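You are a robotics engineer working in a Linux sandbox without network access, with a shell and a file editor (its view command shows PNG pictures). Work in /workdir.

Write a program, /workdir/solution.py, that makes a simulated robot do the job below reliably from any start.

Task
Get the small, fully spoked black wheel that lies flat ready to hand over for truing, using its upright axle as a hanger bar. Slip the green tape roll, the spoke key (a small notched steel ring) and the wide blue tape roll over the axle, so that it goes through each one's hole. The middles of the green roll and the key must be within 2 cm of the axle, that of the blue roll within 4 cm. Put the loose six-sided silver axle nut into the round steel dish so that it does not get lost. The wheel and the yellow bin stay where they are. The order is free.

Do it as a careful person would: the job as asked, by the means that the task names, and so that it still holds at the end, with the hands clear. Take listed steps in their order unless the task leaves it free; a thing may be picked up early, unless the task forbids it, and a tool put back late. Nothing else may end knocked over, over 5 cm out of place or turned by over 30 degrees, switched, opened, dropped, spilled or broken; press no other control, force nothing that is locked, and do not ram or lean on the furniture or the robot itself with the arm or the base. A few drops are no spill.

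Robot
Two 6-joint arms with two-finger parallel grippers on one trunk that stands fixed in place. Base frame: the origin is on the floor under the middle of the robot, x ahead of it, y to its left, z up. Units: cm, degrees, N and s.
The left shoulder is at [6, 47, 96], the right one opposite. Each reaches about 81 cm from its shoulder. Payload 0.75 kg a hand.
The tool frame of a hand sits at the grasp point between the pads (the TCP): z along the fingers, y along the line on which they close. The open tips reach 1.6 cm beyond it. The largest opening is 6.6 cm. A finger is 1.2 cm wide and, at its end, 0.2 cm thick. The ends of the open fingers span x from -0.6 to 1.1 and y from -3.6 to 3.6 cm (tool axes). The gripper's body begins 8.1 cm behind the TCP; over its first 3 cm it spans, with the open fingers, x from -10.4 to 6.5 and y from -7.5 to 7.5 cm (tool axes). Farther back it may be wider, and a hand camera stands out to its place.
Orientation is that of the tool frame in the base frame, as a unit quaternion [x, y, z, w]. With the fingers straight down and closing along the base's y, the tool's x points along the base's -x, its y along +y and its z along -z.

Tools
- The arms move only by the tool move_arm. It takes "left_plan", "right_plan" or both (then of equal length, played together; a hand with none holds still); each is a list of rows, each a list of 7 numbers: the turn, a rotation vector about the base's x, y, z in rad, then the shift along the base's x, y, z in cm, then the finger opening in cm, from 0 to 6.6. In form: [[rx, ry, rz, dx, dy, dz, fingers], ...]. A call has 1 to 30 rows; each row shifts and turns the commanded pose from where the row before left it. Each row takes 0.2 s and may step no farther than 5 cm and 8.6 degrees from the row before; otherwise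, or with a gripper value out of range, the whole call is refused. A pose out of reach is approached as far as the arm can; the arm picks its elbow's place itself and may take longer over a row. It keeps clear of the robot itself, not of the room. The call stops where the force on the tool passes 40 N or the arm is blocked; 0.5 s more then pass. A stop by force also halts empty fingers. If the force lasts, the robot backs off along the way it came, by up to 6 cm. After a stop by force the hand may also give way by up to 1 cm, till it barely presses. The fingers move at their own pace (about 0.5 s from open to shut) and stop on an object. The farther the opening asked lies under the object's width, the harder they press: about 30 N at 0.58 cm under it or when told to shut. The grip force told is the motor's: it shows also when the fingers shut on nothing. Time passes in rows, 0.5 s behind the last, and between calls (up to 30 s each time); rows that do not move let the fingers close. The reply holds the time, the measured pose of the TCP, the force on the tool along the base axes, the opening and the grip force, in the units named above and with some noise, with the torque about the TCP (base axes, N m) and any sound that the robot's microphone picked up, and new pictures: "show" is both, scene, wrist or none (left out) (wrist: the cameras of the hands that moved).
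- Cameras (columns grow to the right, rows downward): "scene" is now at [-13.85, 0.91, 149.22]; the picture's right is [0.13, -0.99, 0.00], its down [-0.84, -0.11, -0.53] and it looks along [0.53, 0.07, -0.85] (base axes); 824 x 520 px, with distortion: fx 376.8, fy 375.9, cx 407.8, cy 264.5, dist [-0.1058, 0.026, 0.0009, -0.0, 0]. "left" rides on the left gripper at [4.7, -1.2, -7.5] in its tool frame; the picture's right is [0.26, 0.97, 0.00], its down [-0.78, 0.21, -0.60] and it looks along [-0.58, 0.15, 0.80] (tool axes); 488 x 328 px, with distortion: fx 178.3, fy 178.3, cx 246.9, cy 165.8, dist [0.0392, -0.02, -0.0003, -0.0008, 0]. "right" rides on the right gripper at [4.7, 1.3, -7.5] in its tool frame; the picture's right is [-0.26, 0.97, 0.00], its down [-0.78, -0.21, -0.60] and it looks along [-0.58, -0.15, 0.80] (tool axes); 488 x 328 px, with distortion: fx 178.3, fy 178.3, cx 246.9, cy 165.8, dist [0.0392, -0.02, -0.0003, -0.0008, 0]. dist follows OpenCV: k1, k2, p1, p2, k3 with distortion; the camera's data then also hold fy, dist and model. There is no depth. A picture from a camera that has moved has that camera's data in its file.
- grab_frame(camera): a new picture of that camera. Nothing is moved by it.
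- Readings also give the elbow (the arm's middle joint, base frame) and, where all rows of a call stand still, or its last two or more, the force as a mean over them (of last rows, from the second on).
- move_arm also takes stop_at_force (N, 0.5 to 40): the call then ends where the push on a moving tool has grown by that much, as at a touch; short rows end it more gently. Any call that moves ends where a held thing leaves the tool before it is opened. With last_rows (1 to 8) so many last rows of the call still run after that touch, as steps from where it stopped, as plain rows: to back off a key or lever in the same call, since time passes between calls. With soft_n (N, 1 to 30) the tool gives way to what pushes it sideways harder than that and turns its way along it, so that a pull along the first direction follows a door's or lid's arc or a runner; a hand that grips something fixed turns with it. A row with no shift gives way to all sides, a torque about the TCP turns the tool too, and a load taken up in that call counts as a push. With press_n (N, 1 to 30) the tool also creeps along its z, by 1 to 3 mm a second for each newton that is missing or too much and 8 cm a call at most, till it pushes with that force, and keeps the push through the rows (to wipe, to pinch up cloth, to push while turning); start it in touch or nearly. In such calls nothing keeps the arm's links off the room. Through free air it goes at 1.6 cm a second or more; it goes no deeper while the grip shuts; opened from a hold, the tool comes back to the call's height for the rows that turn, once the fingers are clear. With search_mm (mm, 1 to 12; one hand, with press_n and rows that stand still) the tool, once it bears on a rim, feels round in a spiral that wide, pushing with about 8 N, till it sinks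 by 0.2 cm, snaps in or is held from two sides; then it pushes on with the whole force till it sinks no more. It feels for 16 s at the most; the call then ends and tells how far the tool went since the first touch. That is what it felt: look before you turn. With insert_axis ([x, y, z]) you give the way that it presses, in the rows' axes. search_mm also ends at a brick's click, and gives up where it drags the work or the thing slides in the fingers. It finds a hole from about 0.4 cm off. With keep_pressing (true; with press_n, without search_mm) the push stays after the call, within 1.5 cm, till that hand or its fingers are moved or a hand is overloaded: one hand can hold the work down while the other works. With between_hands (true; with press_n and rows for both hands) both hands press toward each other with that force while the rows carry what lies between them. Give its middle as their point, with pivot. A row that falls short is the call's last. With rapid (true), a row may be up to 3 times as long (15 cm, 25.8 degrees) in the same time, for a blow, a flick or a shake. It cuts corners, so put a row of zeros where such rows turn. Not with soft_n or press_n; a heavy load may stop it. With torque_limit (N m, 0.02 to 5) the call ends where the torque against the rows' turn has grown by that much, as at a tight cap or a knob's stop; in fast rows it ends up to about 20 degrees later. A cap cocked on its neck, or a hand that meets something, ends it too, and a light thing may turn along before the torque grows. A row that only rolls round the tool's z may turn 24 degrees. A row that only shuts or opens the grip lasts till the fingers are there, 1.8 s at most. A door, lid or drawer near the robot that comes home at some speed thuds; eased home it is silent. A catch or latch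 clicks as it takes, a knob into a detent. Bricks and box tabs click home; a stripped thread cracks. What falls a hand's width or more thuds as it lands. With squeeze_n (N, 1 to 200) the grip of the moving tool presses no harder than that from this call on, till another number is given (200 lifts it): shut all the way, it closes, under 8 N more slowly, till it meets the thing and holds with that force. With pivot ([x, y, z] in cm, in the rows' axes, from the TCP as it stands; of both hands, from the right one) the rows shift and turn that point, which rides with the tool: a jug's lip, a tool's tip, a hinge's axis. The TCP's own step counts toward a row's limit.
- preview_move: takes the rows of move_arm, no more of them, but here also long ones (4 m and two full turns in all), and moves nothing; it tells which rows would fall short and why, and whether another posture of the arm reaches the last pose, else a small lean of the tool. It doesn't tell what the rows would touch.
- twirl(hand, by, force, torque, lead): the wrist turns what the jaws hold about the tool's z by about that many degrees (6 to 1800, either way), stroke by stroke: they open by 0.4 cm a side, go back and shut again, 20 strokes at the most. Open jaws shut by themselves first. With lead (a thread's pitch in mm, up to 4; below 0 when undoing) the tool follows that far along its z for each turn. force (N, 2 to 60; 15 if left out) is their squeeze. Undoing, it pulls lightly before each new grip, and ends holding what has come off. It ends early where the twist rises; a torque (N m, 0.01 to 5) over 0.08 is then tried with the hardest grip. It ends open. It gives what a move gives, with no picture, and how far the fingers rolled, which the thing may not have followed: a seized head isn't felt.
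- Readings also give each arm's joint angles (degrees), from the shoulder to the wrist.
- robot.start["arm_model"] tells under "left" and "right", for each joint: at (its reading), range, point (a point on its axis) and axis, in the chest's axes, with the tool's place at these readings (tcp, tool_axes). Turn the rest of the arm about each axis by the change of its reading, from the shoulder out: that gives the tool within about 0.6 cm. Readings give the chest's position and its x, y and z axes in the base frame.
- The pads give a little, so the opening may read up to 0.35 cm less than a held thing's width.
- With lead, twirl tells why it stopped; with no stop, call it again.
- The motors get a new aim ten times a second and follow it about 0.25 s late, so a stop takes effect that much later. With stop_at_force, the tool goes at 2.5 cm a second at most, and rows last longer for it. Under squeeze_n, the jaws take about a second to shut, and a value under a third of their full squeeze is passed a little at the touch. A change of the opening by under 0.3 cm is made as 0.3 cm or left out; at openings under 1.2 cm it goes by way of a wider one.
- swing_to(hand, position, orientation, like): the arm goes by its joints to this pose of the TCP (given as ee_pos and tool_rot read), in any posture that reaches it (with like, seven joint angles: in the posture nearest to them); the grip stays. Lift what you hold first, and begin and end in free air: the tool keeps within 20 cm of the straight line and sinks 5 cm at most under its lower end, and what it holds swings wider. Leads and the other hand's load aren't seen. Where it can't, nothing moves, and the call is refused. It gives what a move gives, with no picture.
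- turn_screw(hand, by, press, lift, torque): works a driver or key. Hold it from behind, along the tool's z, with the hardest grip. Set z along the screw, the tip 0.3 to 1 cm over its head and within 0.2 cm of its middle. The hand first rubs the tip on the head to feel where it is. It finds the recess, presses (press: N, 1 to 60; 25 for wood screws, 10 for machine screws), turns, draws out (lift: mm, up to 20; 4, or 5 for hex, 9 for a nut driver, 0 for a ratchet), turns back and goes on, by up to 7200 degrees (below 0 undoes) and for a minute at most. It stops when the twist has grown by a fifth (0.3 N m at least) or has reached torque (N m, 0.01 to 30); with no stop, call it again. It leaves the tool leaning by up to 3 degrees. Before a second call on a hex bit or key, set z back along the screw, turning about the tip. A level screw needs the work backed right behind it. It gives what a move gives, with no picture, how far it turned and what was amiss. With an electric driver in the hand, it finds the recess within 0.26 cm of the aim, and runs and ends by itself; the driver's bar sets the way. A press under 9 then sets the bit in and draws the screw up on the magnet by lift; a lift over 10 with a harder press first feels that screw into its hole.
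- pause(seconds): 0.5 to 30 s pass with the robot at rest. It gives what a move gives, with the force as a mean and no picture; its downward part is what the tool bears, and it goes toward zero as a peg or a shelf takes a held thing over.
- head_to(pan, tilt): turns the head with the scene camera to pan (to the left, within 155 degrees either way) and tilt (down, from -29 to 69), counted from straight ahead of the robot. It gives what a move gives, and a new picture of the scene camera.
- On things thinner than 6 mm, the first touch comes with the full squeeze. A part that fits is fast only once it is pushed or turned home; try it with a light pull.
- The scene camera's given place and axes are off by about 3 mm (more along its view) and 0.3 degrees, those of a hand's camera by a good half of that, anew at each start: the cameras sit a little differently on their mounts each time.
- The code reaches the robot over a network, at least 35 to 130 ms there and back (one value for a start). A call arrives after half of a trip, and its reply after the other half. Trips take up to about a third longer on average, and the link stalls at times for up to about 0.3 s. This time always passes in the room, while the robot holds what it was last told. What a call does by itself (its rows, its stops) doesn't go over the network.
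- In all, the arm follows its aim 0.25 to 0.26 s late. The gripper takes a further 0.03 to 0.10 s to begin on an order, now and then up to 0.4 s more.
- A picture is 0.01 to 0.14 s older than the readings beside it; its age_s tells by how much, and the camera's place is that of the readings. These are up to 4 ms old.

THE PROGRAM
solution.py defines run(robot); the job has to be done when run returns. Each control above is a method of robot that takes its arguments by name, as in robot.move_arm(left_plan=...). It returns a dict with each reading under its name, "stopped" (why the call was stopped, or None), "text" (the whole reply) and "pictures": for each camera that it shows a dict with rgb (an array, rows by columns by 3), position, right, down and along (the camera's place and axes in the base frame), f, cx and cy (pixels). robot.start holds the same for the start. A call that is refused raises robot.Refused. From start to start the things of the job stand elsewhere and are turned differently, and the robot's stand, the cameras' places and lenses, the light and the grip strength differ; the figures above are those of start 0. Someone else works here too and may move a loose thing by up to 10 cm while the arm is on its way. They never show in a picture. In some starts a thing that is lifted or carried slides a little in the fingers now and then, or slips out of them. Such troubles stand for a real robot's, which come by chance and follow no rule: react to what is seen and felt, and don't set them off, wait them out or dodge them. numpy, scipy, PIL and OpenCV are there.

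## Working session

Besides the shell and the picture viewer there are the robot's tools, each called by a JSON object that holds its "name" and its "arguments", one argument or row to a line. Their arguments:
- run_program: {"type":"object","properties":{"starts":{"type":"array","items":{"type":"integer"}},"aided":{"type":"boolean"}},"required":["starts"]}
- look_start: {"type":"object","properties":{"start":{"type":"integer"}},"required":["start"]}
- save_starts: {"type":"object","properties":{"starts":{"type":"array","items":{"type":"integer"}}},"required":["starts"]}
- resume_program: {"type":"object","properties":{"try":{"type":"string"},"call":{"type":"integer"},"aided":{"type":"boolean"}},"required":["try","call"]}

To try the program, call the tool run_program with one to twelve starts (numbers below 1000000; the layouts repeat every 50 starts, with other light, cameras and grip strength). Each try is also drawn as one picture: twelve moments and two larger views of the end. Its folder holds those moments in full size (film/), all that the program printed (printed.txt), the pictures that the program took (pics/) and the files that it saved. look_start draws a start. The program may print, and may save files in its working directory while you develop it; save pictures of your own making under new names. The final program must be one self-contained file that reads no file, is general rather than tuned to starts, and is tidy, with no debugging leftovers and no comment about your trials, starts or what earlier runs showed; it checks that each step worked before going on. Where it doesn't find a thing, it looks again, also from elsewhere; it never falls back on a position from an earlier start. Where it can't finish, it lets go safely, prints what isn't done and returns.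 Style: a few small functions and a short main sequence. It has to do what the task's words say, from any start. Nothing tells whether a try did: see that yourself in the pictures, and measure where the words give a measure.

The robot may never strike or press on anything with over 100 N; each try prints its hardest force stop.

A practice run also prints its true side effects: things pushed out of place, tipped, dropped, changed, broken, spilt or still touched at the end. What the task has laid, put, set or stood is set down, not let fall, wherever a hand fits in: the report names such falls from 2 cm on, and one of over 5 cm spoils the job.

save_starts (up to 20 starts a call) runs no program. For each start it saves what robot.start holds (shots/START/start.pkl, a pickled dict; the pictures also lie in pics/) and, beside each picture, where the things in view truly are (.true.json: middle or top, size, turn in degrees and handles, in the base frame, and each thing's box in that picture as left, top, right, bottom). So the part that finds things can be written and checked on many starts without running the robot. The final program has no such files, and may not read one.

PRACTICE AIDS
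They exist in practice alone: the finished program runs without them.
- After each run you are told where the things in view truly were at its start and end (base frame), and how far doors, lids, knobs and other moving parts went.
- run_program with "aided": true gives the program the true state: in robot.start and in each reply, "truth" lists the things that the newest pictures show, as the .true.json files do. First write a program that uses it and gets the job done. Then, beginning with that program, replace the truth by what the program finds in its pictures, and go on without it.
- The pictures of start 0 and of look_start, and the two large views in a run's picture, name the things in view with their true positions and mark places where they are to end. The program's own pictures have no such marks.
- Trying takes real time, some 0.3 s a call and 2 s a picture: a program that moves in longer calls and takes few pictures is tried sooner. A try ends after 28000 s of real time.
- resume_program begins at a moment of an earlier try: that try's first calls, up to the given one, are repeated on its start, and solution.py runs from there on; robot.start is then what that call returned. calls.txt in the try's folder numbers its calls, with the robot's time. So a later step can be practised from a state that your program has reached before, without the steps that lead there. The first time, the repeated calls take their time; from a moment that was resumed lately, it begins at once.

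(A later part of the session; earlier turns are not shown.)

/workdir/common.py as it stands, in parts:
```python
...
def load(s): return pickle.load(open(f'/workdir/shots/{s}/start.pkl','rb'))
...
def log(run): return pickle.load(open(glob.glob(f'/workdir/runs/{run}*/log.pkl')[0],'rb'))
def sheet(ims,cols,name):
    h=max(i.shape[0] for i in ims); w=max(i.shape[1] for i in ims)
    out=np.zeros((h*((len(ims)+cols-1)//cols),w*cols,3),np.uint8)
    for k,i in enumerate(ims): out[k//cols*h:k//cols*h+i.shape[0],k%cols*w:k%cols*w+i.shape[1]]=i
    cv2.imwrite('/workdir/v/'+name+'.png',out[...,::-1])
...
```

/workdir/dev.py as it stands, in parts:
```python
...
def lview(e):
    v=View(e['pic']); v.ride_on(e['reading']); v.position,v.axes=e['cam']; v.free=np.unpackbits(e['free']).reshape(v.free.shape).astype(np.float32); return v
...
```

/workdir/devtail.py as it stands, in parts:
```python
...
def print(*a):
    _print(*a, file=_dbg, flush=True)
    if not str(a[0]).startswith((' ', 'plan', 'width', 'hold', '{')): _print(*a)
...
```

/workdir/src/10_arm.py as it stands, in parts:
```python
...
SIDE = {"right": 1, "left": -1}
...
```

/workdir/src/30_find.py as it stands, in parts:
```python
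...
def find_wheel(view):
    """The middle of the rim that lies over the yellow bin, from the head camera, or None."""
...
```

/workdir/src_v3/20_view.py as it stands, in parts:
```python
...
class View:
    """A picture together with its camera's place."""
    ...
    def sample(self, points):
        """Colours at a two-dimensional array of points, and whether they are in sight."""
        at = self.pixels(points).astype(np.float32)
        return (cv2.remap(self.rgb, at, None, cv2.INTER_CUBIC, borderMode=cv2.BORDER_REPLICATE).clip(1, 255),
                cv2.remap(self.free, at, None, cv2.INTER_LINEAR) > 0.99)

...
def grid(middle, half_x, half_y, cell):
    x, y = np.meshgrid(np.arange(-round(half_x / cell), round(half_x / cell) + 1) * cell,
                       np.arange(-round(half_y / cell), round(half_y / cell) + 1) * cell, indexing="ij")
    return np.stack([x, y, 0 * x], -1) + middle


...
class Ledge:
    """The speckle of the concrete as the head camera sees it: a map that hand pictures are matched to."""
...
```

```bash
cd /workdir; cat dev.py show.py devtail.py; ls runs/024_start58 | head; ls runs/024_start58/pics | head -8; head -5 runs/024_start58/dbg.txt
```

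```text
from common import *
np.set_printoptions(suppress=True,precision=2,linewidth=200)
for f in sorted(glob.glob('/workdir/src/*.py')): exec(compile(open(f).read(),f,'exec'))
DATA=sorted(glob.glob('/workdir/runs/00[67]_start*'))
def data(d):
    L=pickle.load(open(d+'/log.pkl','rb'))
    sc=[e for t,e in L if t=='scene'][0]; pics=[e for t,e in L if t=='pic']
    T={NAMES.get(t['name'],t['name']):np.array(t['centre']) for t in sc['truth']}
    for e in pics: e['T']={**T,**{NAMES.get(t['name'],t['name']):np.array(t['centre']) for t in e['truth']}}
    return sc,pics,T
def handview(e,err=0):
    v=View(e['pic']); v.ride_on(e['reading'],e['width']); v.put(forward(SIDE[e['hand']],e['q']+err)); return v
class Fake:
    def __init__(s): s.start=load(0)
def replay(d):
    sc,pics,T=data(d); sv=View(sc['pic']); ledge=Ledge(sv,find_wheel(sv)); H={h:Hand(Fake(),h,()) for h in SIDE}
    for e in pics:
        a=H[e['hand']]; a.ledge=ledge; a.q,a.reading,a.width=e['q'],e['reading'],e['width']; a.before=a.pose(); a.wb=a.wheel(); a.dbg=None
        yield a,e,a.study(e['pic'])
def looks(run):
    return pickle.load(open(glob.glob(f'/workdir/runs/{run}')[0]+'/log.pkl','rb'))[1]
def lview(e):
    v=View(e['pic']); v.ride_on(e['reading']); v.position,v.axes=e['cam']; v.free=np.unpackbits(e['free']).reshape(v.free.shape).astype(np.float32); return v
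def draw(e):
    v=lview(e); im=(v.rgb*(.6+.4*v.free[...,None])*1.15).clip(0,255).astype(np.uint8).copy(); W=e['wheel']
    for P in (W+circle(RIM_EDGE,60)[:,0]-UP,np.r_[W[:2],AXLE_TOP]+circle(.45,8)[:,0]):
        for p in v.pixels(P): cv2.circle(im,tuple(p.round().astype(int)),0,(255,0,0),1)
    return im
def relook(run,things=False):
    S,L=pickle.load(open(glob.glob(f'/workdir/runs/{run}')[0]+'/log.pkl','rb'))
    sv=View(S[-1]); ledge=Ledge(sv,find_wheel(sv)); H={'left':Hand(Fake(),'left',(NUT,DISH)),'right':Hand(Fake(),'right',(BLUE,GREEN,KEY))}
    TH={t.name:t for t in (BLUE,GREEN,KEY,NUT,DISH)}
    for e in L:
        a=H[e['hand']]; a.ledge=ledge; a.q,a.reading,a.width=e['q'],e['reading'],e['width']
        a.held=e['held'] and Held(TH[e['held'][0]],e['held'][1],e['held'][2],0,0)
        yield a,e,a.study(e['pic'])
from dev import *
import sys
ims=[]
for a in sys.argv[1:]:
    r,ks=a.split(':'); r=r.replace('.','_start'); L=looks(r.zfill(len(r)+3-len(r.split('_')[0])))
    for k in ks.split(','):
        for i in (range(int(k.split('-')[0]),min(len(L),int(k.split('-')[1])+1)) if '-' in k[1:] else [int(k)]):
            im=draw(L[i]); cv2.putText(im,f'{r} {i}',(4,14),0,.45,(255,255,0)); ims.append(im)
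sheet(ims,3 if len(ims)!=4 else 2,'a')


# ======== development only
import pickle
np.set_printoptions(suppress=True, precision=2, linewidth=200)
_LOG = []
_dbg, _print = open('dbg.txt', 'w'), print
def print(*a):
    _print(*a, file=_dbg, flush=True)
    if not str(a[0]).startswith((' ', 'plan', 'width', 'hold', '{')): _print(*a)
_SHORT = {'front axle nut': 'nut', 'insulating tape': 'green', 'masking tape': 'blue', 'parts bin': 'bin', 'small laced wheel': 'wheel', 'spoke key': 'key', 'steel parts dish': 'dish'}
_look, _run = Hand.look, run
def _dev_look(self, *a, **k):
    m0 = self.matched
    v = _look(self, *a, **k)
    T = {_SHORT[t['name']]: t for t in self.reply.get('truth', []) if t['name'] in _SHORT}
    p, R = self.pose()
    _LOG.append(dict(hand=self.hand, q=self.q, reading=self.reading, width=self.width, pic=self.reply['pictures'][self.hand], truth=T, pose=(p, R), error=self.error,
                     shift=self.shift, wheel=self.wheel(), cam=(v.position, v.axes), free=np.packbits(v.free > .5), front=self.ledge.front, back=self.ledge.back,
                     held=self.held and (self.held.thing.name, self.held.top, self.held.normal), places={t.name: x for t, x in self.places.items()}))
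    print(f"  look {len(_LOG)-1} {self.hand[0]} t={self.reply['time_s']:.0f} tcp-W", p - self.wheel() * [1, 1, 0], 'w', self.width, 'F', round(np.linalg.norm(self.reply[self.hand + '_ft_force'])), 'matched', self.matched - m0, 'rim', self.sees_rim)
    if self.held and self.held.thing != NUT:
        print('       held est', p + R @ (self.held.top - self.held.normal * self.held.thing.height / 2) - self.wheel() * [1, 1, 0])
    if T:
        W = np.array(T['wheel']['centre']) * [1, 1, 0] if 'wheel' in T else _dev_look.W
        _dev_look.W = W
        print('       true', 'W', W[:2], {n: ((np.array(t['centre']) - W).round(1).tolist(), t['tilt'], t['yaw']) for n, t in T.items() if n not in ('wheel', 'bin') and (n in ('nut', 'dish')) == (self.hand == 'left')})
    return v
Hand.look = _dev_look
_survey, _pick, _grip, _hold, _hangs, _let = Hand.survey, pick, Arm.grip, measure_hold, hangs, let_go
def _dev_survey(self):
    seen = _survey(self)
    print('       sees', {t.name.split()[-1 if t in (KEY, NUT, DISH) else 0]: (self.places[t] - self.wheel() * [1, 1, 0]).round(1).tolist() for t in seen})
    return seen
Hand.survey = _dev_survey
def pick(hand, thing, way):
    print('plan', thing.name, np.array(way), round(way_out(hand, grasp_pose(hand, thing, way), thing.grip, thing)[1], 2))
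    _pick(hand, thing, way)
def _dev_grip(self, opening):
    _grip(self, opening)
    if opening == 0: print('width', self.width, _FOL[-1]['miss'])
Arm.grip = _dev_grip
def measure_hold(hand):
    t0 = hand.held.top; r = _hold(hand)
    print('hold', hand.held.top - t0, 'top-W', r - hand.wheel() * [1, 1, 0])
    return r
def let_go(hand, *a):
    print('hold at rest', _FOL[-1]['miss'])
    _let(hand, *a)
def hangs(hand, ring):
    r = _hangs(hand, ring); print('hold: hangs', ring.name, r); return r
class _Spy:
    def __init__(s, r): s.r = r; s.n = 0
    def __getattr__(s, k):
        f = getattr(s.r, k)
        if not callable(f) or k == 'Refused': return f
        def g(**a):
            o = f(**a); s.n += 1
            _TXT.write(f"--- {s.n} {k} {np.round(np.sum(a.get('right_plan') or a.get('left_plan') or [[0]], 0), 3)} n={len(a.get('right_plan') or a.get('left_plan') or [])}\n{o.get('text', '')}\n")
            if k == 'head_to': _LOG0.append(o['pictures']['scene'])
            if o.get('stopped') or 'sound' in o.get('text', '').lower() or o.get('sounds'): print('  !! call', s.n, o.get('stopped'), '|', [l for l in o['text'].splitlines() if 'sound' in l.lower() or 'heard' in l.lower()])
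            return o
        return g
_LOG0 = []
_TXT = open('texts.txt', 'w')
_FOL = []
_follow = Arm.follow
def _dev_follow(self, goal, pace, rest=1):
    q0, lag = self.q, self.lag.copy()
    try:
        _follow(self, goal, pace, rest)
    finally:
        want = inverse(self.side, *goal, like=self.q + self.error[:6]); cmd = inverse(self.side, *self.command, like=self.q)
        _FOL.append(dict(hand=self.hand, t=self.reply['time_s'], q0=q0, want=None if want is None else want - self.error[:6], cmd=cmd, q=self.q, way=self.way, lag=lag, pace=pace, miss=self.pose()[0] - goal[0],
                         F=self.reply[self.hand + '_ft_force'], tcp=self.pose()[0], held=self.held and self.held.thing.name, call=getattr(self.robot, 'n', 0)))
Arm.follow = _dev_follow
def run(robot):
    for t in robot.start.get('truth', []):
        if t['name'] == 'small laced wheel': _dev_look.W = np.array(t['centre']) * [1, 1, 0]
    try:
        _run(_Spy(robot))
    finally:
        pickle.dump((_LOG0, _LOG), open('log.pkl', 'wb')); pickle.dump(_FOL, open('fol.pkl', 'wb')); _TXT.close()
calls.txt
dbg.txt
film
film.png
fol.pkl
log.pkl
pics
printed.txt
solution.py
texts.txt
000_left.json
000_left.png
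000_right.json
000_right.png
000_scene.json
000_scene.png
004_scene.json
004_scene.png
  look 0 r t=15 tcp-W [ -2.04 -37.94  96.94] w 6.61 F 7 matched 0 rim False
       true W [ 45. -10.] {'green': ([0.0, -14.4, 78.9], 0, -51.0), 'key': ([-3.0, -23.9, 78.4], 0, 88.0), 'blue': ([-7.7, -41.7, 79.2], 0, 21.0)}
       sees {'green': [2.4, -11.4, 79.9]}
  look 1 r t=22 tcp-W [ -3.88 -10.86 103.73] w 6.61 F 14 matched 0 rim True
       true W [ 45. -10.] {'green': ([0.0, -14.4, 78.9], 0, -51.0), 'key': ([-3.0, -23.9, 78.4], 0, 88.0), 'blue': ([-7.7, -41.7, 79.2], 0, 21.0)}
```

```bash
cd /workdir; cat common.py | head -40; cat > t_58.py <<'E'
from dev import *
import sys
S,L=pickle.load(open(glob.glob(f'/workdir/runs/{sys.argv[1]}')[0]+'/log.pkl','rb'))
sv=View(S[-1]); w=find_wheel(sv); ledge=Ledge(sv,w); print(w,ledge.front,ledge.back, ledge.known.sum())
rgb,seen=sv.sample(ledge.points)
im=np.vstack([rgb[::-1,::-1].astype(np.uint8), np.dstack([(ledge.speckle*1000+128*ledge.known).clip(0,255).astype(np.uint8)[::-1,::-1]]*3)])
cv2.imwrite('v/a.png',im[...,::-1]); cv2.imwrite('v/b.png',S[-1]['rgb'][...,::-1])
E
python3 t_58.py 024_start58
```

```text
import json,pickle,glob,os,numpy as np,cv2
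NAMES={'front axle nut':'nut','insulating tape':'green','masking tape':'blue','parts bin':'bin','small laced wheel':'wheel','spoke key':'key','steel parts dish':'dish'}
def load(s): return pickle.load(open(f'/workdir/shots/{s}/start.pkl','rb'))
def truth(s):
    th={}
    for c in ('scene','left','right'):
        for t in json.load(open(f'/workdir/shots/{s}/pics/000_{c}.true.json'))['things']: th[NAMES.get(t['name'],t['name'])]=t
    return th
from scipy.spatial.transform import Rotation as Rot
def K(p): return np.array([[p['f'],0,p['cx']],[0,p.get('fy',p['f']),p['cy']],[0,0,1.]])
def RC(p): return np.array([p['right'],p['down'],p['along']])
def proj(p,P):
    P=(np.atleast_2d(P)-p['position'])@RC(p).T
    return cv2.projectPoints(P.astype(float),np.zeros(3),np.zeros(3),K(p),np.array(p['dist'],float))[0][:,0]
def ray(p,uv):
    n=cv2.undistortPoints(np.atleast_2d(uv).astype(float)[:,None],K(p),np.array(p['dist'],float))[:,0]
    return np.c_[n,np.ones(len(n))]@RC(p)
def log(run): return pickle.load(open(glob.glob(f'/workdir/runs/{run}*/log.pkl')[0],'rb'))
def sheet(ims,cols,name):
    h=max(i.shape[0] for i in ims); w=max(i.shape[1] for i in ims)
    out=np.zeros((h*((len(ims)+cols-1)//cols),w*cols,3),np.uint8)
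    for k,i in enumerate(ims): out[k//cols*h:k//cols*h+i.shape[0],k%cols*w:k%cols*w+i.shape[1]]=i
    cv2.imwrite('/workdir/v/'+name+'.png',out[...,::-1])
def ortho(p,x0,x1,y0,y1,res,z=78.):
    X,Y=np.meshgrid(np.arange(x1,x0,-res),np.arange(y1,y0,-res),indexing='ij')
    P=np.stack([X,Y,np.full_like(X,z)],-1).reshape(-1,3)
    C=(P-p['position'])@RC(p).T; ok=(C[:,2]>1)&(np.hypot(C[:,0],C[:,1])<1.7*C[:,2])
    n=C[:,:2]/np.maximum(C[:,2:],1); r2=(n**2).sum(1); k=p['dist']
    s=1+k[0]*r2+k[1]*r2**2+k[4]*r2**3
    u=n[:,0]*s+2*k[2]*n[:,0]*n[:,1]+k[3]*(r2+2*n[:,0]**2); v=n[:,1]*s+k[2]*(r2+2*n[:,1]**2)+2*k[3]*n[:,0]*n[:,1]
    u=np.where(ok,u*p['f']+p['cx'],-9).reshape(X.shape).astype(np.float32); v=(v*p['fy']+p['cy']).reshape(X.shape).astype(np.float32)
    return cv2.remap(p['rgb'],u,v,cv2.INTER_CUBIC)
[ 44.98 -10.4   92.8 ] 30.126964257828377 56.97696425782838 116060.0
```

View /workdir/v/a.png

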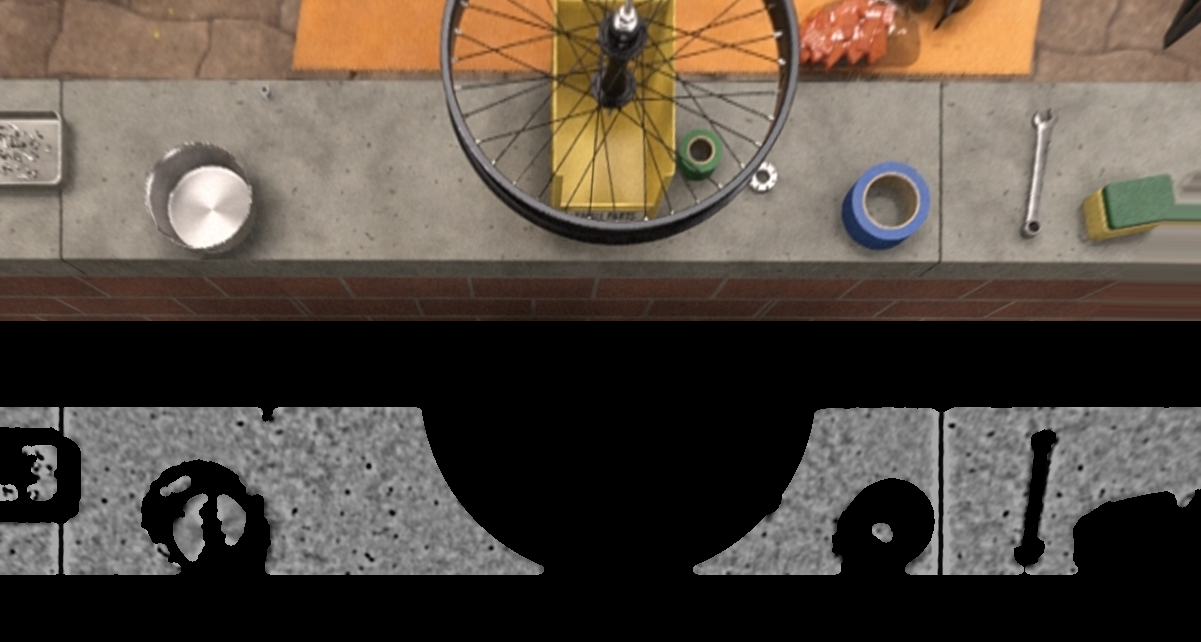

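View /workdir/v/b.png

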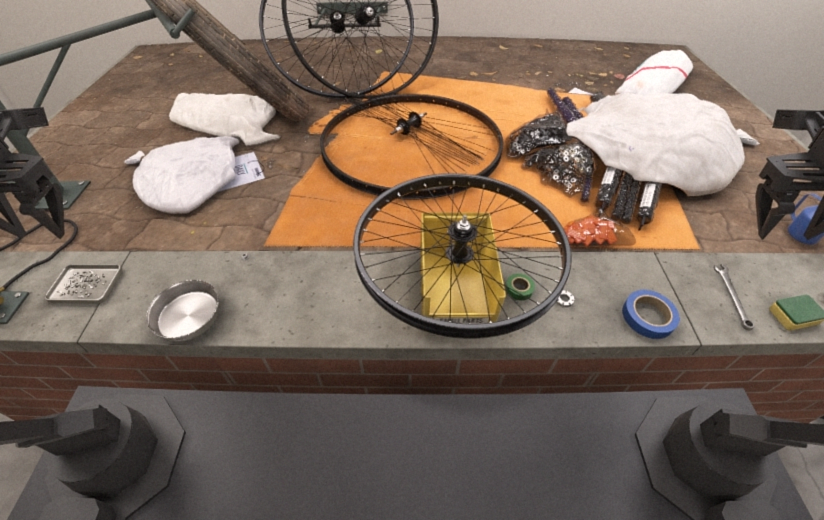

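```bash
cd /workdir; python3 show.py 24.58:0-8
```

```text
(no output)
```

View /workdir/v/a.png

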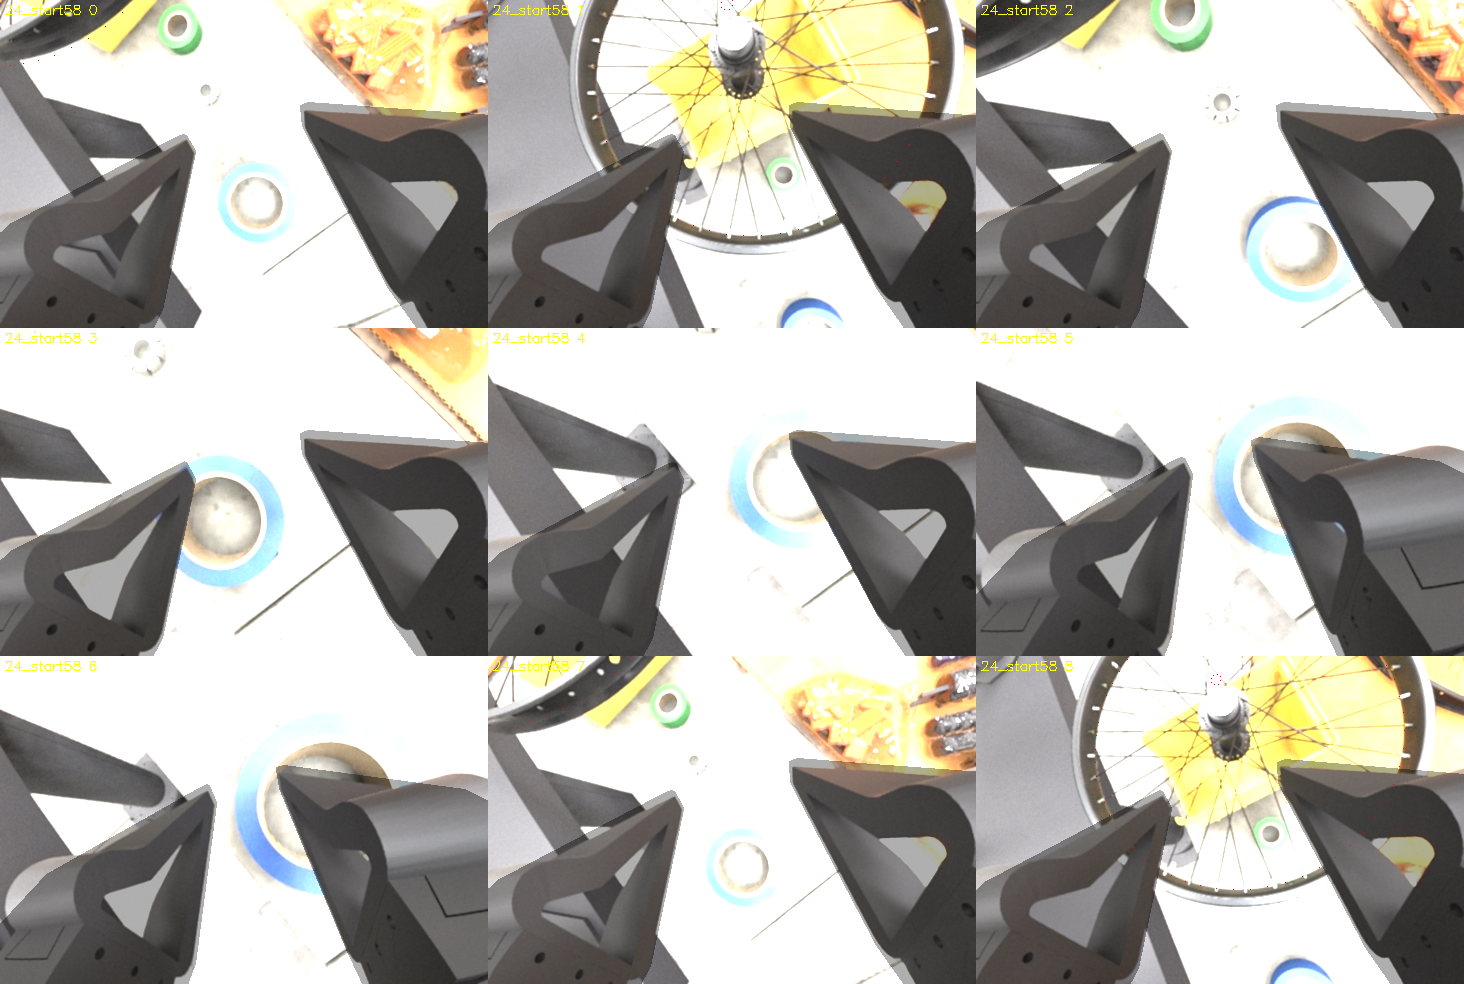

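```bash
cd /workdir; cat > t_exp.py <<'E'
from dev import *
import sys
rows=[]
for d in sorted(glob.glob('/workdir/runs/0[12]*_start*')):
    try: S,L=pickle.load(open(d+'/log.pkl','rb'))
    except Exception as ex: continue
    out=[]
    for h in ('right','left'):
        es=[e for e in L if e['hand']==h][:1]
        for e in es:
            v=lview(e); P=grid([e['wheel'][0]-1,e['wheel'][1]-SIDE[h]*38,78],10,12,.3); rgb,seen=v.sample(P)
            out.append((np.median(rgb[seen],0).round(), round(float((rgb[seen].max(-1)>250).mean()),2), np.percentile(v.rgb.mean(-1),[5,50,95]).round()))
    print(d[-12:], np.median(S[-1]['rgb'].reshape(-1,3),0) if S else None, out)
E
python3 t_exp.py 2>&1 | sed 's/array//g; s/, dtype=float32//g' | awk '{k=$1; sub(/.*start/,"",k); if(!(k in s)){s[k]=1; print}}'
```

```text
s/010_start1 [94. 83. 70.] [(([117., 118., 111.]), 0.0, ([ 27.,  80., 131.]))]
s/010_start4 [95. 85. 71.] [(([116., 110., 103.]), 0.0, ([ 25.,  74., 123.]))]
s/011_start0 [92. 82. 72.] [(([120., 122., 119.]), 0.0, ([ 26.,  88., 142.])), (([145., 137., 122.]), 0.0, ([ 33., 109., 158.]))]
s/011_start2 [100.  87.  73.] [(([108., 107., 106.]), 0.0, ([ 25.,  76., 122.])), (([138., 134., 120.]), 0.01, ([ 30., 108., 144.]))]
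s/011_start3 [122. 102.  82.] [(([140., 135., 122.]), 0.0, ([ 29.,  89., 148.])), (([183., 174., 156.]), 0.07, ([ 40., 130., 191.]))]
s/011_start5 [109.  94.  75.] [(([126., 129., 125.]), 0.0, ([ 24.,  88., 150.])), (([156., 146., 128.]), 0.05, ([ 28., 100., 158.]))]
s/011_start6 [91. 82. 71.] [(([124., 123., 120.]), 0.0, ([ 28.,  97., 142.])), (([173., 170., 158.]), 0.0, ([ 36., 137., 177.]))]
s/011_start7 [104.  91.  75.] [(([160., 160., 154.]), 0.0, ([ 38.,  98., 170.])), (([157., 151., 136.]), 0.0, ([ 27.,  97., 166.]))]
s/011_start8 [100.  88.  73.] [(([106., 109., 107.]), 0.0, ([ 23.,  68., 123.])), (([152., 147., 135.]), 0.0, ([ 30., 113., 155.]))]
s/011_start9 [102.  89.  69.] [(([115., 112., 107.]), 0.0, ([ 25.,  74., 127.])), (([132., 128., 117.]), 0.0, ([ 25.,  98., 134.]))]
/012_start10 [110.  94.  74.] [(([154., 143., 131.]), 0.0, ([ 35.,  97., 166.])), (([162., 154., 134.]), 0.0, ([ 32., 121., 159.]))]
/012_start13 [110.  94.  79.] [(([177., 171., 161.]), 0.0, ([ 43., 110., 192.])), (([163., 156., 145.]), 0.0, ([ 33., 119., 165.]))]
/012_start16 [132. 114.  93.] [(([156., 150., 135.]), 0.0, ([ 35., 102., 163.])), (([153., 148., 137.]), 0.01, ([ 35., 105., 164.]))]
/012_start17 [108.  94.  76.] [(([142., 141., 134.]), 0.0, ([ 30.,  82., 154.])), (([135., 125., 111.]), 0.0, ([ 25.,  87., 132.]))]
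/012_start18 [83. 74. 64.] [(([122., 121., 111.]), 0.0, ([ 25.,  81., 134.])), (([149., 146., 129.]), 0.03, ([ 32., 112., 157.]))]
/012_start21 [70. 59. 50.] [(([166., 167., 165.]), 0.01, ([ 39., 118., 190.])), (([153., 150., 139.]), 0.0, ([ 29., 121., 159.]))]
/012_start22 [72. 69. 63.] [(([123., 124., 126.]), 0.0, ([ 32.,  96., 146.])), (([132., 136., 132.]), 0.01, ([ 30., 111., 149.]))]
/012_start24 [122. 103.  82.] [(([148., 138., 119.]), 0.0, ([ 28.,  90., 148.])), (([157., 151., 133.]), 0.0, ([ 29., 108., 159.]))]
/012_start27 [120. 105.  86.] [(([129., 125., 118.]), 0.0, ([ 28.,  81., 149.])), (([147., 146., 130.]), 0.01, ([ 29., 101., 163.]))]
/012_start28 [110.  90.  73.] [(([134., 130., 118.]), 0.0, ([ 30.,  86., 147.])), (([137., 128., 114.]), 0.02, ([ 25., 100., 138.]))]
/012_start30 [91. 81. 76.] [(([112., 118., 128.]), 0.0, ([ 25.,  84., 138.])), (([132., 134., 128.]), 0.0, ([ 27., 102., 139.]))]
/012_start36 [108.  98.  83.] [(([129., 126., 115.]), 0.0, ([ 26.,  80., 134.])), (([161., 157., 143.]), 0.0, ([ 31., 119., 167.]))]
/014_start11 [94. 84. 71.] [(([111., 107., 104.]), 0.0, ([ 23.,  71., 126.])), (([146., 137., 125.]), 0.0, ([ 28., 106., 144.]))]
/014_start12 [117. 101.  85.] [(([167., 158., 149.]), 0.0, ([ 36.,  93., 179.])), (([138., 134., 123.]), 0.0, ([ 28.,  88., 144.]))]
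/014_start14 [133. 124.  98.] [(([147., 141., 128.]), 0.0, ([ 34.,  86., 161.]))]
/014_start15 [120. 103.  82.] [(([126., 123., 112.]), 0.0, ([ 27.,  83., 142.])), (([153., 148., 132.]), 0.0, ([ 33., 113., 158.]))]
/014_start19 [117.  99.  78.] [(([157., 149., 132.]), 0.0, ([ 34.,  96., 162.])), (([157., 149., 138.]), 0.0, ([ 31., 118., 166.]))]
/014_start20 [110.  99.  91.] [(([153., 148., 139.]), 0.0, ([ 37., 112., 167.])), (([151., 139., 128.]), 0.0, ([ 32., 120., 156.]))]
/014_start23 [103.  92.  75.] [(([128., 126., 117.]), 0.0, ([ 26.,  74., 143.])), (([135., 134., 120.]), 0.0, ([ 25.,  95., 143.]))]
/014_start25 [94. 86. 76.] [(([109., 107., 104.]), 0.0, ([ 21.,  69., 125.])), (([127., 126., 116.]), 0.0, ([ 26.,  95., 135.]))]
/014_start26 [103.  91.  78.] [(([131., 129., 125.]), 0.0, ([ 29.,  96., 152.])), (([174., 161., 138.]), 0.0, ([ 35., 122., 169.]))]
/014_start29 [97. 87. 68.] [(([139., 140., 126.]), 0.0, ([ 31.,  92., 154.])), (([174., 161., 137.]), 0.0, ([ 37., 132., 167.]))]
/014_start74 [123. 110.  93.] [(([193., 187., 169.]), 0.01, ([ 42., 122., 196.])), (([152., 140., 123.]), 0.0, ([ 30., 109., 153.]))]
/014_start86 [111.  96.  75.] [(([121., 121., 111.]), 0.0, ([ 26.,  73., 133.])), (([130., 124., 110.]), 0.0, ([ 20.,  89., 134.]))]
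/023_start31 [93. 80. 69.] [(([115., 110., 101.]), 0.0, ([ 19.,  63., 117.])), (([140., 137., 124.]), 0.0, ([ 28., 102., 142.]))]
/023_start32 [99. 89. 76.] [(([121., 120., 113.]), 0.0, ([ 25.,  81., 132.])), (([134., 133., 124.]), 0.01, ([ 26., 104., 142.]))]
/023_start33 [103.  91.  76.] [(([139., 135., 129.]), 0.0, ([ 30.,  89., 149.])), (([130., 128., 117.]), 0.0, ([ 28.,  95., 132.]))]
/023_start34 [121. 106.  87.] [(([141., 136., 122.]), 0.0, ([ 26.,  80., 146.])), (([161., 156., 144.]), 0.04, ([ 36., 110., 168.]))]
/023_start35 [143. 125. 102.] [(([153., 151., 146.]), 0.0, ([ 35.,  94., 172.])), (([163., 163., 156.]), 0.0, ([ 30., 119., 183.]))]
/023_start37 [100.  90.  76.] [(([122., 119., 116.]), 0.0, ([ 27.,  77., 146.])), (([129., 133., 126.]), 0.01, ([ 27.,  99., 163.]))]
/023_start38 [113. 100.  77.] [(([121., 120., 107.]), 0.0, ([ 26.,  77., 134.])), (([120., 117., 105.]), 0.0, ([ 21.,  85., 131.]))]
/023_start60 [98. 81. 68.] [(([118., 110., 105.]), 0.0, ([ 24.,  71., 128.])), (([136., 129., 117.]), 0.0, ([ 26., 100., 136.]))]
/023_start61 [90. 78. 64.] [(([117., 108., 100.]), 0.0, ([ 22.,  72., 125.])), (([138., 134., 120.]), 0.0, ([ 27., 100., 138.]))]
/023_start80 [93. 85. 69.] [(([135., 129., 120.]), 0.0, ([ 30.,  91., 145.])), (([139., 135., 119.]), 0.0, ([ 27., 106., 139.]))]
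/024_start39 [98. 89. 79.] [(([138., 134., 124.]), 0.0, ([ 30.,  94., 150.])), (([122., 117., 105.]), 0.0, ([ 24.,  91., 136.]))]
/024_start50 [113.  90.  69.] [(([132., 125., 113.]), 0.0, ([ 27.,  91., 146.])), (([145., 137., 119.]), 0.0, ([ 33., 114., 150.]))]
/024_start51 [105.  90.  73.] [(([130., 129., 114.]), 0.0, ([ 28.,  89., 146.])), (([134., 134., 121.]), 0.0, ([ 28.,  94., 144.]))]
/024_start52 [94. 87. 76.] [(([112., 107., 101.]), 0.0, ([ 22.,  75., 119.])), (([143., 139., 127.]), 0.03, ([ 32., 115., 153.]))]
/024_start53 [105.  93.  78.] [(([125., 129., 126.]), 0.0, ([ 28.,  80., 143.])), (([154., 148., 135.]), 0.03, ([ 30., 117., 162.]))]
/024_start54 [90. 83. 73.] [(([136., 138., 132.]), 0.0, ([ 32.,  99., 152.])), (([132., 126., 111.]), 0.01, ([ 26.,  94., 133.]))]
/024_start55 [127. 100.  76.] [(([121., 120., 113.]), 0.0, ([ 26.,  83., 140.])), (([127., 128., 115.]), 0.01, ([ 25.,  93., 137.]))]
/024_start56 [114. 104.  91.] [(([134., 136., 135.]), 0.0, ([ 29., 101., 157.])), (([154., 150., 137.]), 0.0, ([ 31., 116., 156.]))]
/024_start57 [105.  90.  71.] [(([142., 137., 123.]), 0.0, ([ 27.,  86., 149.])), (([158., 150., 132.]), 0.0, ([ 31., 110., 156.]))]
/024_start58 [117.  98.  83.] [(([254., 254., 254.]), 0.82, ([ 76., 191., 255.])), (([158., 153., 142.]), 0.0, ([ 32., 120., 159.]))]
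/024_start59 [98. 86. 75.] [(([147., 146., 147.]), 0.0, ([ 38.,  97., 171.])), (([121., 120., 113.]), 0.0, ([ 25.,  96., 126.]))]
/024_start62 [125. 105.  86.] [(([145., 136., 126.]), 0.0, ([ 30.,  84., 153.])), (([123., 117., 107.]), 0.0, ([ 23.,  81., 125.]))]
```

{"name": "save_starts", "arguments": {
  "starts": [100,101,102,103,104,105,106,107,108,109,110,111,112,113,114,115,116,117,118,119]
}}

```text
shots/100: start.pkl, pics/000_scene.true.json, pics/000_right.true.json, pics/000_left.true.json
shots/101: start.pkl, pics/000_scene.true.json, pics/000_right.true.json, pics/000_left.true.json
shots/102: start.pkl, pics/000_scene.true.json, pics/000_right.true.json, pics/000_left.true.json
shots/103: start.pkl, pics/000_scene.true.json, pics/000_right.true.json, pics/000_left.true.json
shots/104: start.pkl, pics/000_scene.true.json, pics/000_right.true.json, pics/000_left.true.json
shots/105: start.pkl, pics/000_scene.true.json, pics/000_right.true.json, pics/000_left.true.json
shots/106: start.pkl, pics/000_scene.true.json, pics/000_right.true.json, pics/000_left.true.json
shots/107: start.pkl, pics/000_scene.true.json, pics/000_right.true.json, pics/000_left.true.json
shots/108: start.pkl, pics/000_scene.true.json, pics/000_right.true.json, pics/000_left.true.json
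shots/109: start.pkl, pics/000_scene.true.json, pics/000_right.true.json, pics/000_left.true.json
shots/110: start.pkl, pics/000_scene.true.json, pics/000_right.true.json, pics/000_left.true.json
shots/111: start.pkl, pics/000_scene.true.json, pics/000_right.true.json, pics/000_left.true.json
shots/112: start.pkl, pics/000_scene.true.json, pics/000_right.true.json, pics/000_left.true.json
shots/113: start.pkl, pics/000_scene.true.json, pics/000_right.true.json, pics/000_left.true.json
shots/114: start.pkl, pics/000_scene.true.json, pics/000_right.true.json, pics/000_left.true.json
shots/115: start.pkl, pics/000_scene.true.json, pics/000_right.true.json, pics/000_left.true.json
shots/116: start.pkl, pics/000_scene.true.json, pics/000_right.true.json, pics/000_left.true.json
shots/117: start.pkl, pics/000_scene.true.json, pics/000_right.true.json, pics/000_left.true.json
shots/118: start.pkl, pics/000_scene.true.json, pics/000_right.true.json, pics/000_left.true.json
shots/119: start.pkl, pics/000_scene.true.json, pics/000_right.true.json, pics/000_left.true.json
```

{"name": "save_starts", "arguments": {
  "starts": [120,121,122,123,124,125,126,127,128,129,130,131,132,133,134,135,136,137,138,139]
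}}

```text
shots/120: start.pkl, pics/000_scene.true.json, pics/000_right.true.json, pics/000_left.true.json
shots/121: start.pkl, pics/000_scene.true.json, pics/000_right.true.json, pics/000_left.true.json
shots/122: start.pkl, pics/000_scene.true.json, pics/000_right.true.json, pics/000_left.true.json
shots/123: start.pkl, pics/000_scene.true.json, pics/000_right.true.json, pics/000_left.true.json
shots/124: start.pkl, pics/000_scene.true.json, pics/000_right.true.json, pics/000_left.true.json
shots/125: start.pkl, pics/000_scene.true.json, pics/000_right.true.json, pics/000_left.true.json
shots/126: start.pkl, pics/000_scene.true.json, pics/000_right.true.json, pics/000_left.true.json
shots/127: start.pkl, pics/000_scene.true.json, pics/000_right.true.json, pics/000_left.true.json
shots/128: start.pkl, pics/000_scene.true.json, pics/000_right.true.json, pics/000_left.true.json
shots/129: start.pkl, pics/000_scene.true.json, pics/000_right.true.json, pics/000_left.true.json
shots/130: start.pkl, pics/000_scene.true.json, pics/000_right.true.json, pics/000_left.true.json
shots/131: start.pkl, pics/000_scene.true.json, pics/000_right.true.json, pics/000_left.true.json
shots/132: start.pkl, pics/000_scene.true.json, pics/000_right.true.json, pics/000_left.true.json
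shots/133: start.pkl, pics/000_scene.true.json, pics/000_right.true.json, pics/000_left.true.json
shots/134: start.pkl, pics/000_scene.true.json, pics/000_right.true.json, pics/000_left.true.json
shots/135: start.pkl, pics/000_scene.true.json, pics/000_right.true.json, pics/000_left.true.json
shots/136: start.pkl, pics/000_scene.true.json, pics/000_right.true.json, pics/000_left.true.json
shots/137: start.pkl, pics/000_scene.true.json, pics/000_right.true.json, pics/000_left.true.json
shots/138: start.pkl, pics/000_scene.true.json, pics/000_right.true.json, pics/000_left.true.json
shots/139: start.pkl, pics/000_scene.true.json, pics/000_right.true.json, pics/000_left.true.json
```

{"name": "save_starts", "arguments": {
  "starts": [58,63,64,65,66,67,68,69,70,71,72,73,75,76,77,78,79,81,82,83]
}}

```text
shots/58: start.pkl, pics/000_scene.true.json, pics/000_right.true.json, pics/000_left.true.json
shots/63: start.pkl, pics/000_scene.true.json, pics/000_right.true.json, pics/000_left.true.json
shots/64: start.pkl, pics/000_scene.true.json, pics/000_right.true.json, pics/000_left.true.json
shots/65: start.pkl, pics/000_scene.true.json, pics/000_right.true.json, pics/000_left.true.json
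shots/66: start.pkl, pics/000_scene.true.json, pics/000_right.true.json, pics/000_left.true.json
shots/67: start.pkl, pics/000_scene.true.json, pics/000_right.true.json, pics/000_left.true.json
shots/68: start.pkl, pics/000_scene.true.json, pics/000_right.true.json, pics/000_left.true.json
shots/69: start.pkl, pics/000_scene.true.json, pics/000_right.true.json, pics/000_left.true.json
shots/70: start.pkl, pics/000_scene.true.json, pics/000_right.true.json, pics/000_left.true.json
shots/71: start.pkl, pics/000_scene.true.json, pics/000_right.true.json, pics/000_left.true.json
shots/72: start.pkl, pics/000_scene.true.json, pics/000_right.true.json, pics/000_left.true.json
shots/73: start.pkl, pics/000_scene.true.json, pics/000_right.true.json, pics/000_left.true.json
shots/75: start.pkl, pics/000_scene.true.json, pics/000_right.true.json, pics/000_left.true.json
shots/76: start.pkl, pics/000_scene.true.json, pics/000_right.true.json, pics/000_left.true.json
shots/77: start.pkl, pics/000_scene.true.json, pics/000_right.true.json, pics/000_left.true.json
shots/78: start.pkl, pics/000_scene.true.json, pics/000_right.true.json, pics/000_left.true.json
shots/79: start.pkl, pics/000_scene.true.json, pics/000_right.true.json, pics/000_left.true.json
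shots/81: start.pkl, pics/000_scene.true.json, pics/000_right.true.json, pics/000_left.true.json
shots/82: start.pkl, pics/000_scene.true.json, pics/000_right.true.json, pics/000_left.true.json
shots/83: start.pkl, pics/000_scene.true.json, pics/000_right.true.json, pics/000_left.true.json
```

```bash
cd /workdir; cat > t_exp2.py <<'E'
from dev import *
rows=[]
for s in sorted(int(x.split('/')[-1]) for x in glob.glob('shots/*')):
    P=load(s)['pictures']; r=[s]
    for c in ('scene','left','right'):
        g=P[c]['rgb'].astype(np.float32); m=g.mean(-1)
        lap=cv2.Laplacian(m,cv2.CV_32F)
        r+=[np.median(m),np.percentile(m,95),(g.max(-1)>252).mean()*100,np.median(np.abs(lap)),np.percentile(np.abs(lap),99)]
    rows.append(r)
R=np.array(rows)
for k,c in enumerate(('scene','left','right')):
    for j,n in enumerate(('med','p95','sat','noise','sharp')):
        x=R[:,1+5*k+j]; o=np.argsort(x)
        print(c,n,'low',[(int(R[i,0]),round(x[i],1)) for i in o[:3]],'med',round(np.median(x),1),'high',[(int(R[i,0]),round(x[i],1)) for i in o[-5:]])
E
python3 t_exp2.py | sed 's/np.float64//g'
```

```text
scene med low [(21, (58.7)), (22, (62.3)), (76, (65.0))] med 88.7 high [(127, (115.3)), (112, (116.7)), (35, (118.0)), (105, (118.3)), (16, (131.7))]
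scene p95 low [(21, (113.3)), (22, (127.0)), (128, (131.0))] med 162.2 high [(14, (201.0)), (3, (203.0)), (127, (208.7)), (16, (210.3)), (35, (228.0))]
scene sat low [(4, (0.0)), (22, (0.0)), (21, (0.0))] med 0.1 high [(131, (3.7)), (16, (3.8)), (68, (4.0)), (14, (4.1)), (35, (6.5))]
scene noise low [(125, (2.3)), (63, (2.3)), (116, (2.3))] med 3.7 high [(135, (6.3)), (112, (6.7)), (83, (6.7)), (34, (7.0)), (113, (7.0))]
scene sharp low [(22, (55.7)), (18, (58.3)), (63, (58.3))] med 98.7 high [(34, (153.0)), (131, (153.7)), (35, (155.3)), (16, (157.3)), (127, (160.3))]
left med low [(76, (40.7)), (106, (58.0)), (63, (60.0))] med 79.2 high [(134, (114.0)), (24, (117.3)), (112, (124.3)), (116, (128.0)), (3, (140.3))]
left p95 low [(76, (89.7)), (17, (129.0)), (130, (130.7))] med 158.7 high [(124, (207.3)), (112, (214.0)), (116, (222.0)), (3, (233.7)), (24, (239.7))]
left sat low [(9, (0.0)), (31, (0.0)), (17, (0.0))] med 0.2 high [(68, (4.7)), (108, (5.7)), (14, (6.0)), (3, (7.1)), (112, (9.4))]
left noise low [(82, (2.0)), (119, (2.3)), (69, (2.3))] med 3.5 high [(109, (6.0)), (35, (6.3)), (66, (6.3)), (28, (6.3)), (36, (6.7))]
left sharp low [(130, (25.0)), (38, (28.0)), (0, (31.7))] med 62.8 high [(37, (142.0)), (64, (144.7)), (14, (148.7)), (109, (156.0)), (112, (184.3))]
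right med low [(133, (50.3)), (31, (50.7)), (131, (52.7))] med 77.3 high [(16, (106.7)), (3, (110.0)), (105, (111.3)), (12, (114.0)), (58, (221.3))]
right p95 low [(11, (120.7)), (131, (120.7)), (133, (123.0))] med 154.8 high [(108, (194.3)), (35, (195.0)), (21, (205.7)), (12, (210.0)), (58, (255.0))]
right sat low [(1, (0.0)), (2, (0.0)), (6, (0.0))] med 0.0 high [(105, (4.3)), (72, (5.1)), (21, (6.6)), (12, (10.9)), (58, (46.6))]
right noise low [(3, (2.0)), (118, (2.3)), (112, (2.3))] med 3.7 high [(78, (6.3)), (29, (6.3)), (69, (6.3)), (102, (6.3)), (111, (6.7))]
right sharp low [(124, (27.0)), (131, (27.7)), (1, (28.0))] med 66.8 high [(127, (132.7)), (23, (144.0)), (125, (146.7)), (72, (153.0)), (108, (174.0))]
```

```bash
cd /workdir; python3 -c "
from dev import *
sheet([load(s)['pictures'][c]['rgb'] for s,c in ((58,'right'),(58,'left'),(8,'right'),(76,'left'),(76,'right'),(26,'left'),(12,'right'),(3,'left'),(130,'left'))],3,'a')
print(load(58)['pictures']['right'].keys())"
```

```text
dict_keys(['position', 'right', 'down', 'along', 'f', 'cx', 'cy', 'fy', 'dist', 'model', 'age_s', 'rgb'])
```

View /workdir/v/a.png

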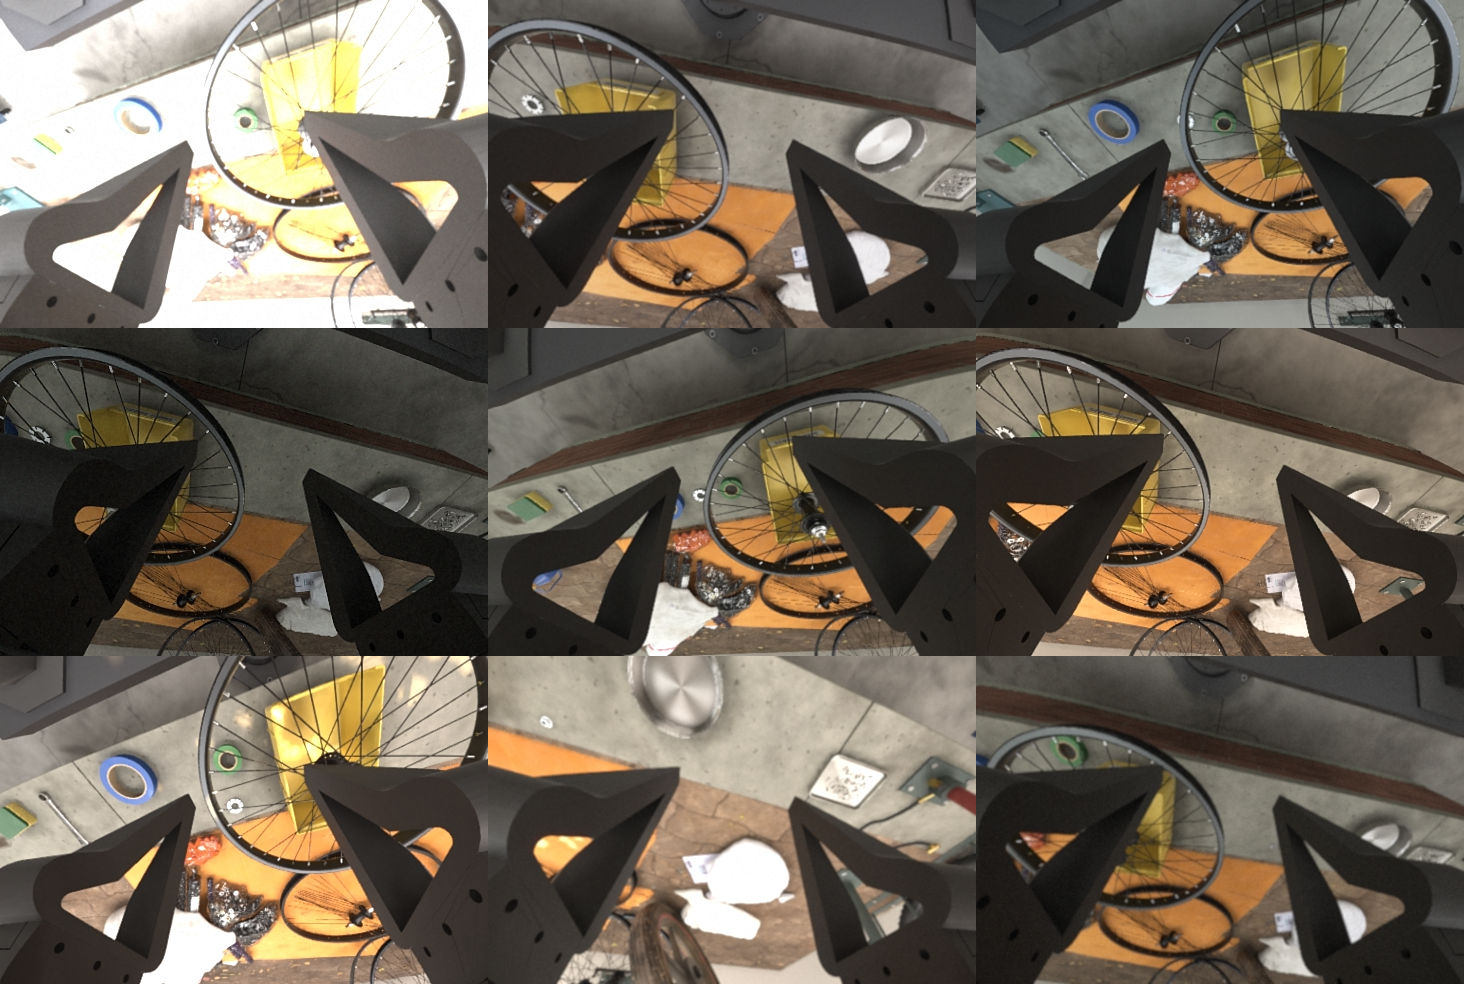

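{"name": "save_starts", "arguments": {
  "starts": [150,151,152,153,154,155,156,157,158,159,160,161,162,163,164,165,166,167,168,169]
}}

```text
shots/150: start.pkl, pics/000_scene.true.json, pics/000_right.true.json, pics/000_left.true.json
shots/151: start.pkl, pics/000_scene.true.json, pics/000_right.true.json, pics/000_left.true.json
shots/152: start.pkl, pics/000_scene.true.json, pics/000_right.true.json, pics/000_left.true.json
shots/153: start.pkl, pics/000_scene.true.json, pics/000_right.true.json, pics/000_left.true.json
shots/154: start.pkl, pics/000_scene.true.json, pics/000_right.true.json, pics/000_left.true.json
shots/155: start.pkl, pics/000_scene.true.json, pics/000_right.true.json, pics/000_left.true.json
shots/156: start.pkl, pics/000_scene.true.json, pics/000_right.true.json, pics/000_left.true.json
shots/157: start.pkl, pics/000_scene.true.json, pics/000_right.true.json, pics/000_left.true.json
shots/158: start.pkl, pics/000_scene.true.json, pics/000_right.true.json, pics/000_left.true.json
shots/159: start.pkl, pics/000_scene.true.json, pics/000_right.true.json, pics/000_left.true.json
shots/160: start.pkl, pics/000_scene.true.json, pics/000_right.true.json, pics/000_left.true.json
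shots/161: start.pkl, pics/000_scene.true.json, pics/000_right.true.json, pics/000_left.true.json
shots/162: start.pkl, pics/000_scene.true.json, pics/000_right.true.json, pics/000_left.true.json
shots/163: start.pkl, pics/000_scene.true.json, pics/000_right.true.json, pics/000_left.true.json
shots/164: start.pkl, pics/000_scene.true.json, pics/000_right.true.json, pics/000_left.true.json
shots/165: start.pkl, pics/000_scene.true.json, pics/000_right.true.json, pics/000_left.true.json
shots/166: start.pkl, pics/000_scene.true.json, pics/000_right.true.json, pics/000_left.true.json
shots/167: start.pkl, pics/000_scene.true.json, pics/000_right.true.json, pics/000_left.true.json
shots/168: start.pkl, pics/000_scene.true.json, pics/000_right.true.json, pics/000_left.true.json
shots/169: start.pkl, pics/000_scene.true.json, pics/000_right.true.json, pics/000_left.true.json
```

{"name": "save_starts", "arguments": {
  "starts": [170,171,172,173,174,175,176,177,178,179,180,181,182,183,184,185,186,187,188,189]
}}

```text
shots/170: start.pkl, pics/000_scene.true.json, pics/000_right.true.json, pics/000_left.true.json
shots/171: start.pkl, pics/000_scene.true.json, pics/000_right.true.json, pics/000_left.true.json
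shots/172: start.pkl, pics/000_scene.true.json, pics/000_right.true.json, pics/000_left.true.json
shots/173: start.pkl, pics/000_scene.true.json, pics/000_right.true.json, pics/000_left.true.json
shots/174: start.pkl, pics/000_scene.true.json, pics/000_right.true.json, pics/000_left.true.json
shots/175: start.pkl, pics/000_scene.true.json, pics/000_right.true.json, pics/000_left.true.json
shots/176: start.pkl, pics/000_scene.true.json, pics/000_right.true.json, pics/000_left.true.json
shots/177: start.pkl, pics/000_scene.true.json, pics/000_right.true.json, pics/000_left.true.json
shots/178: start.pkl, pics/000_scene.true.json, pics/000_right.true.json, pics/000_left.true.json
shots/179: start.pkl, pics/000_scene.true.json, pics/000_right.true.json, pics/000_left.true.json
shots/180: start.pkl, pics/000_scene.true.json, pics/000_right.true.json, pics/000_left.true.json
shots/181: start.pkl, pics/000_scene.true.json, pics/000_right.true.json, pics/000_left.true.json
shots/182: start.pkl, pics/000_scene.true.json, pics/000_right.true.json, pics/000_left.true.json
shots/183: start.pkl, pics/000_scene.true.json, pics/000_right.true.json, pics/000_left.true.json
shots/184: start.pkl, pics/000_scene.true.json, pics/000_right.true.json, pics/000_left.true.json
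shots/185: start.pkl, pics/000_scene.true.json, pics/000_right.true.json, pics/000_left.true.json
shots/186: start.pkl, pics/000_scene.true.json, pics/000_right.true.json, pics/000_left.true.json
shots/187: start.pkl, pics/000_scene.true.json, pics/000_right.true.json, pics/000_left.true.json
shots/188: start.pkl, pics/000_scene.true.json, pics/000_right.true.json, pics/000_left.true.json
shots/189: start.pkl, pics/000_scene.true.json, pics/000_right.true.json, pics/000_left.true.json
```

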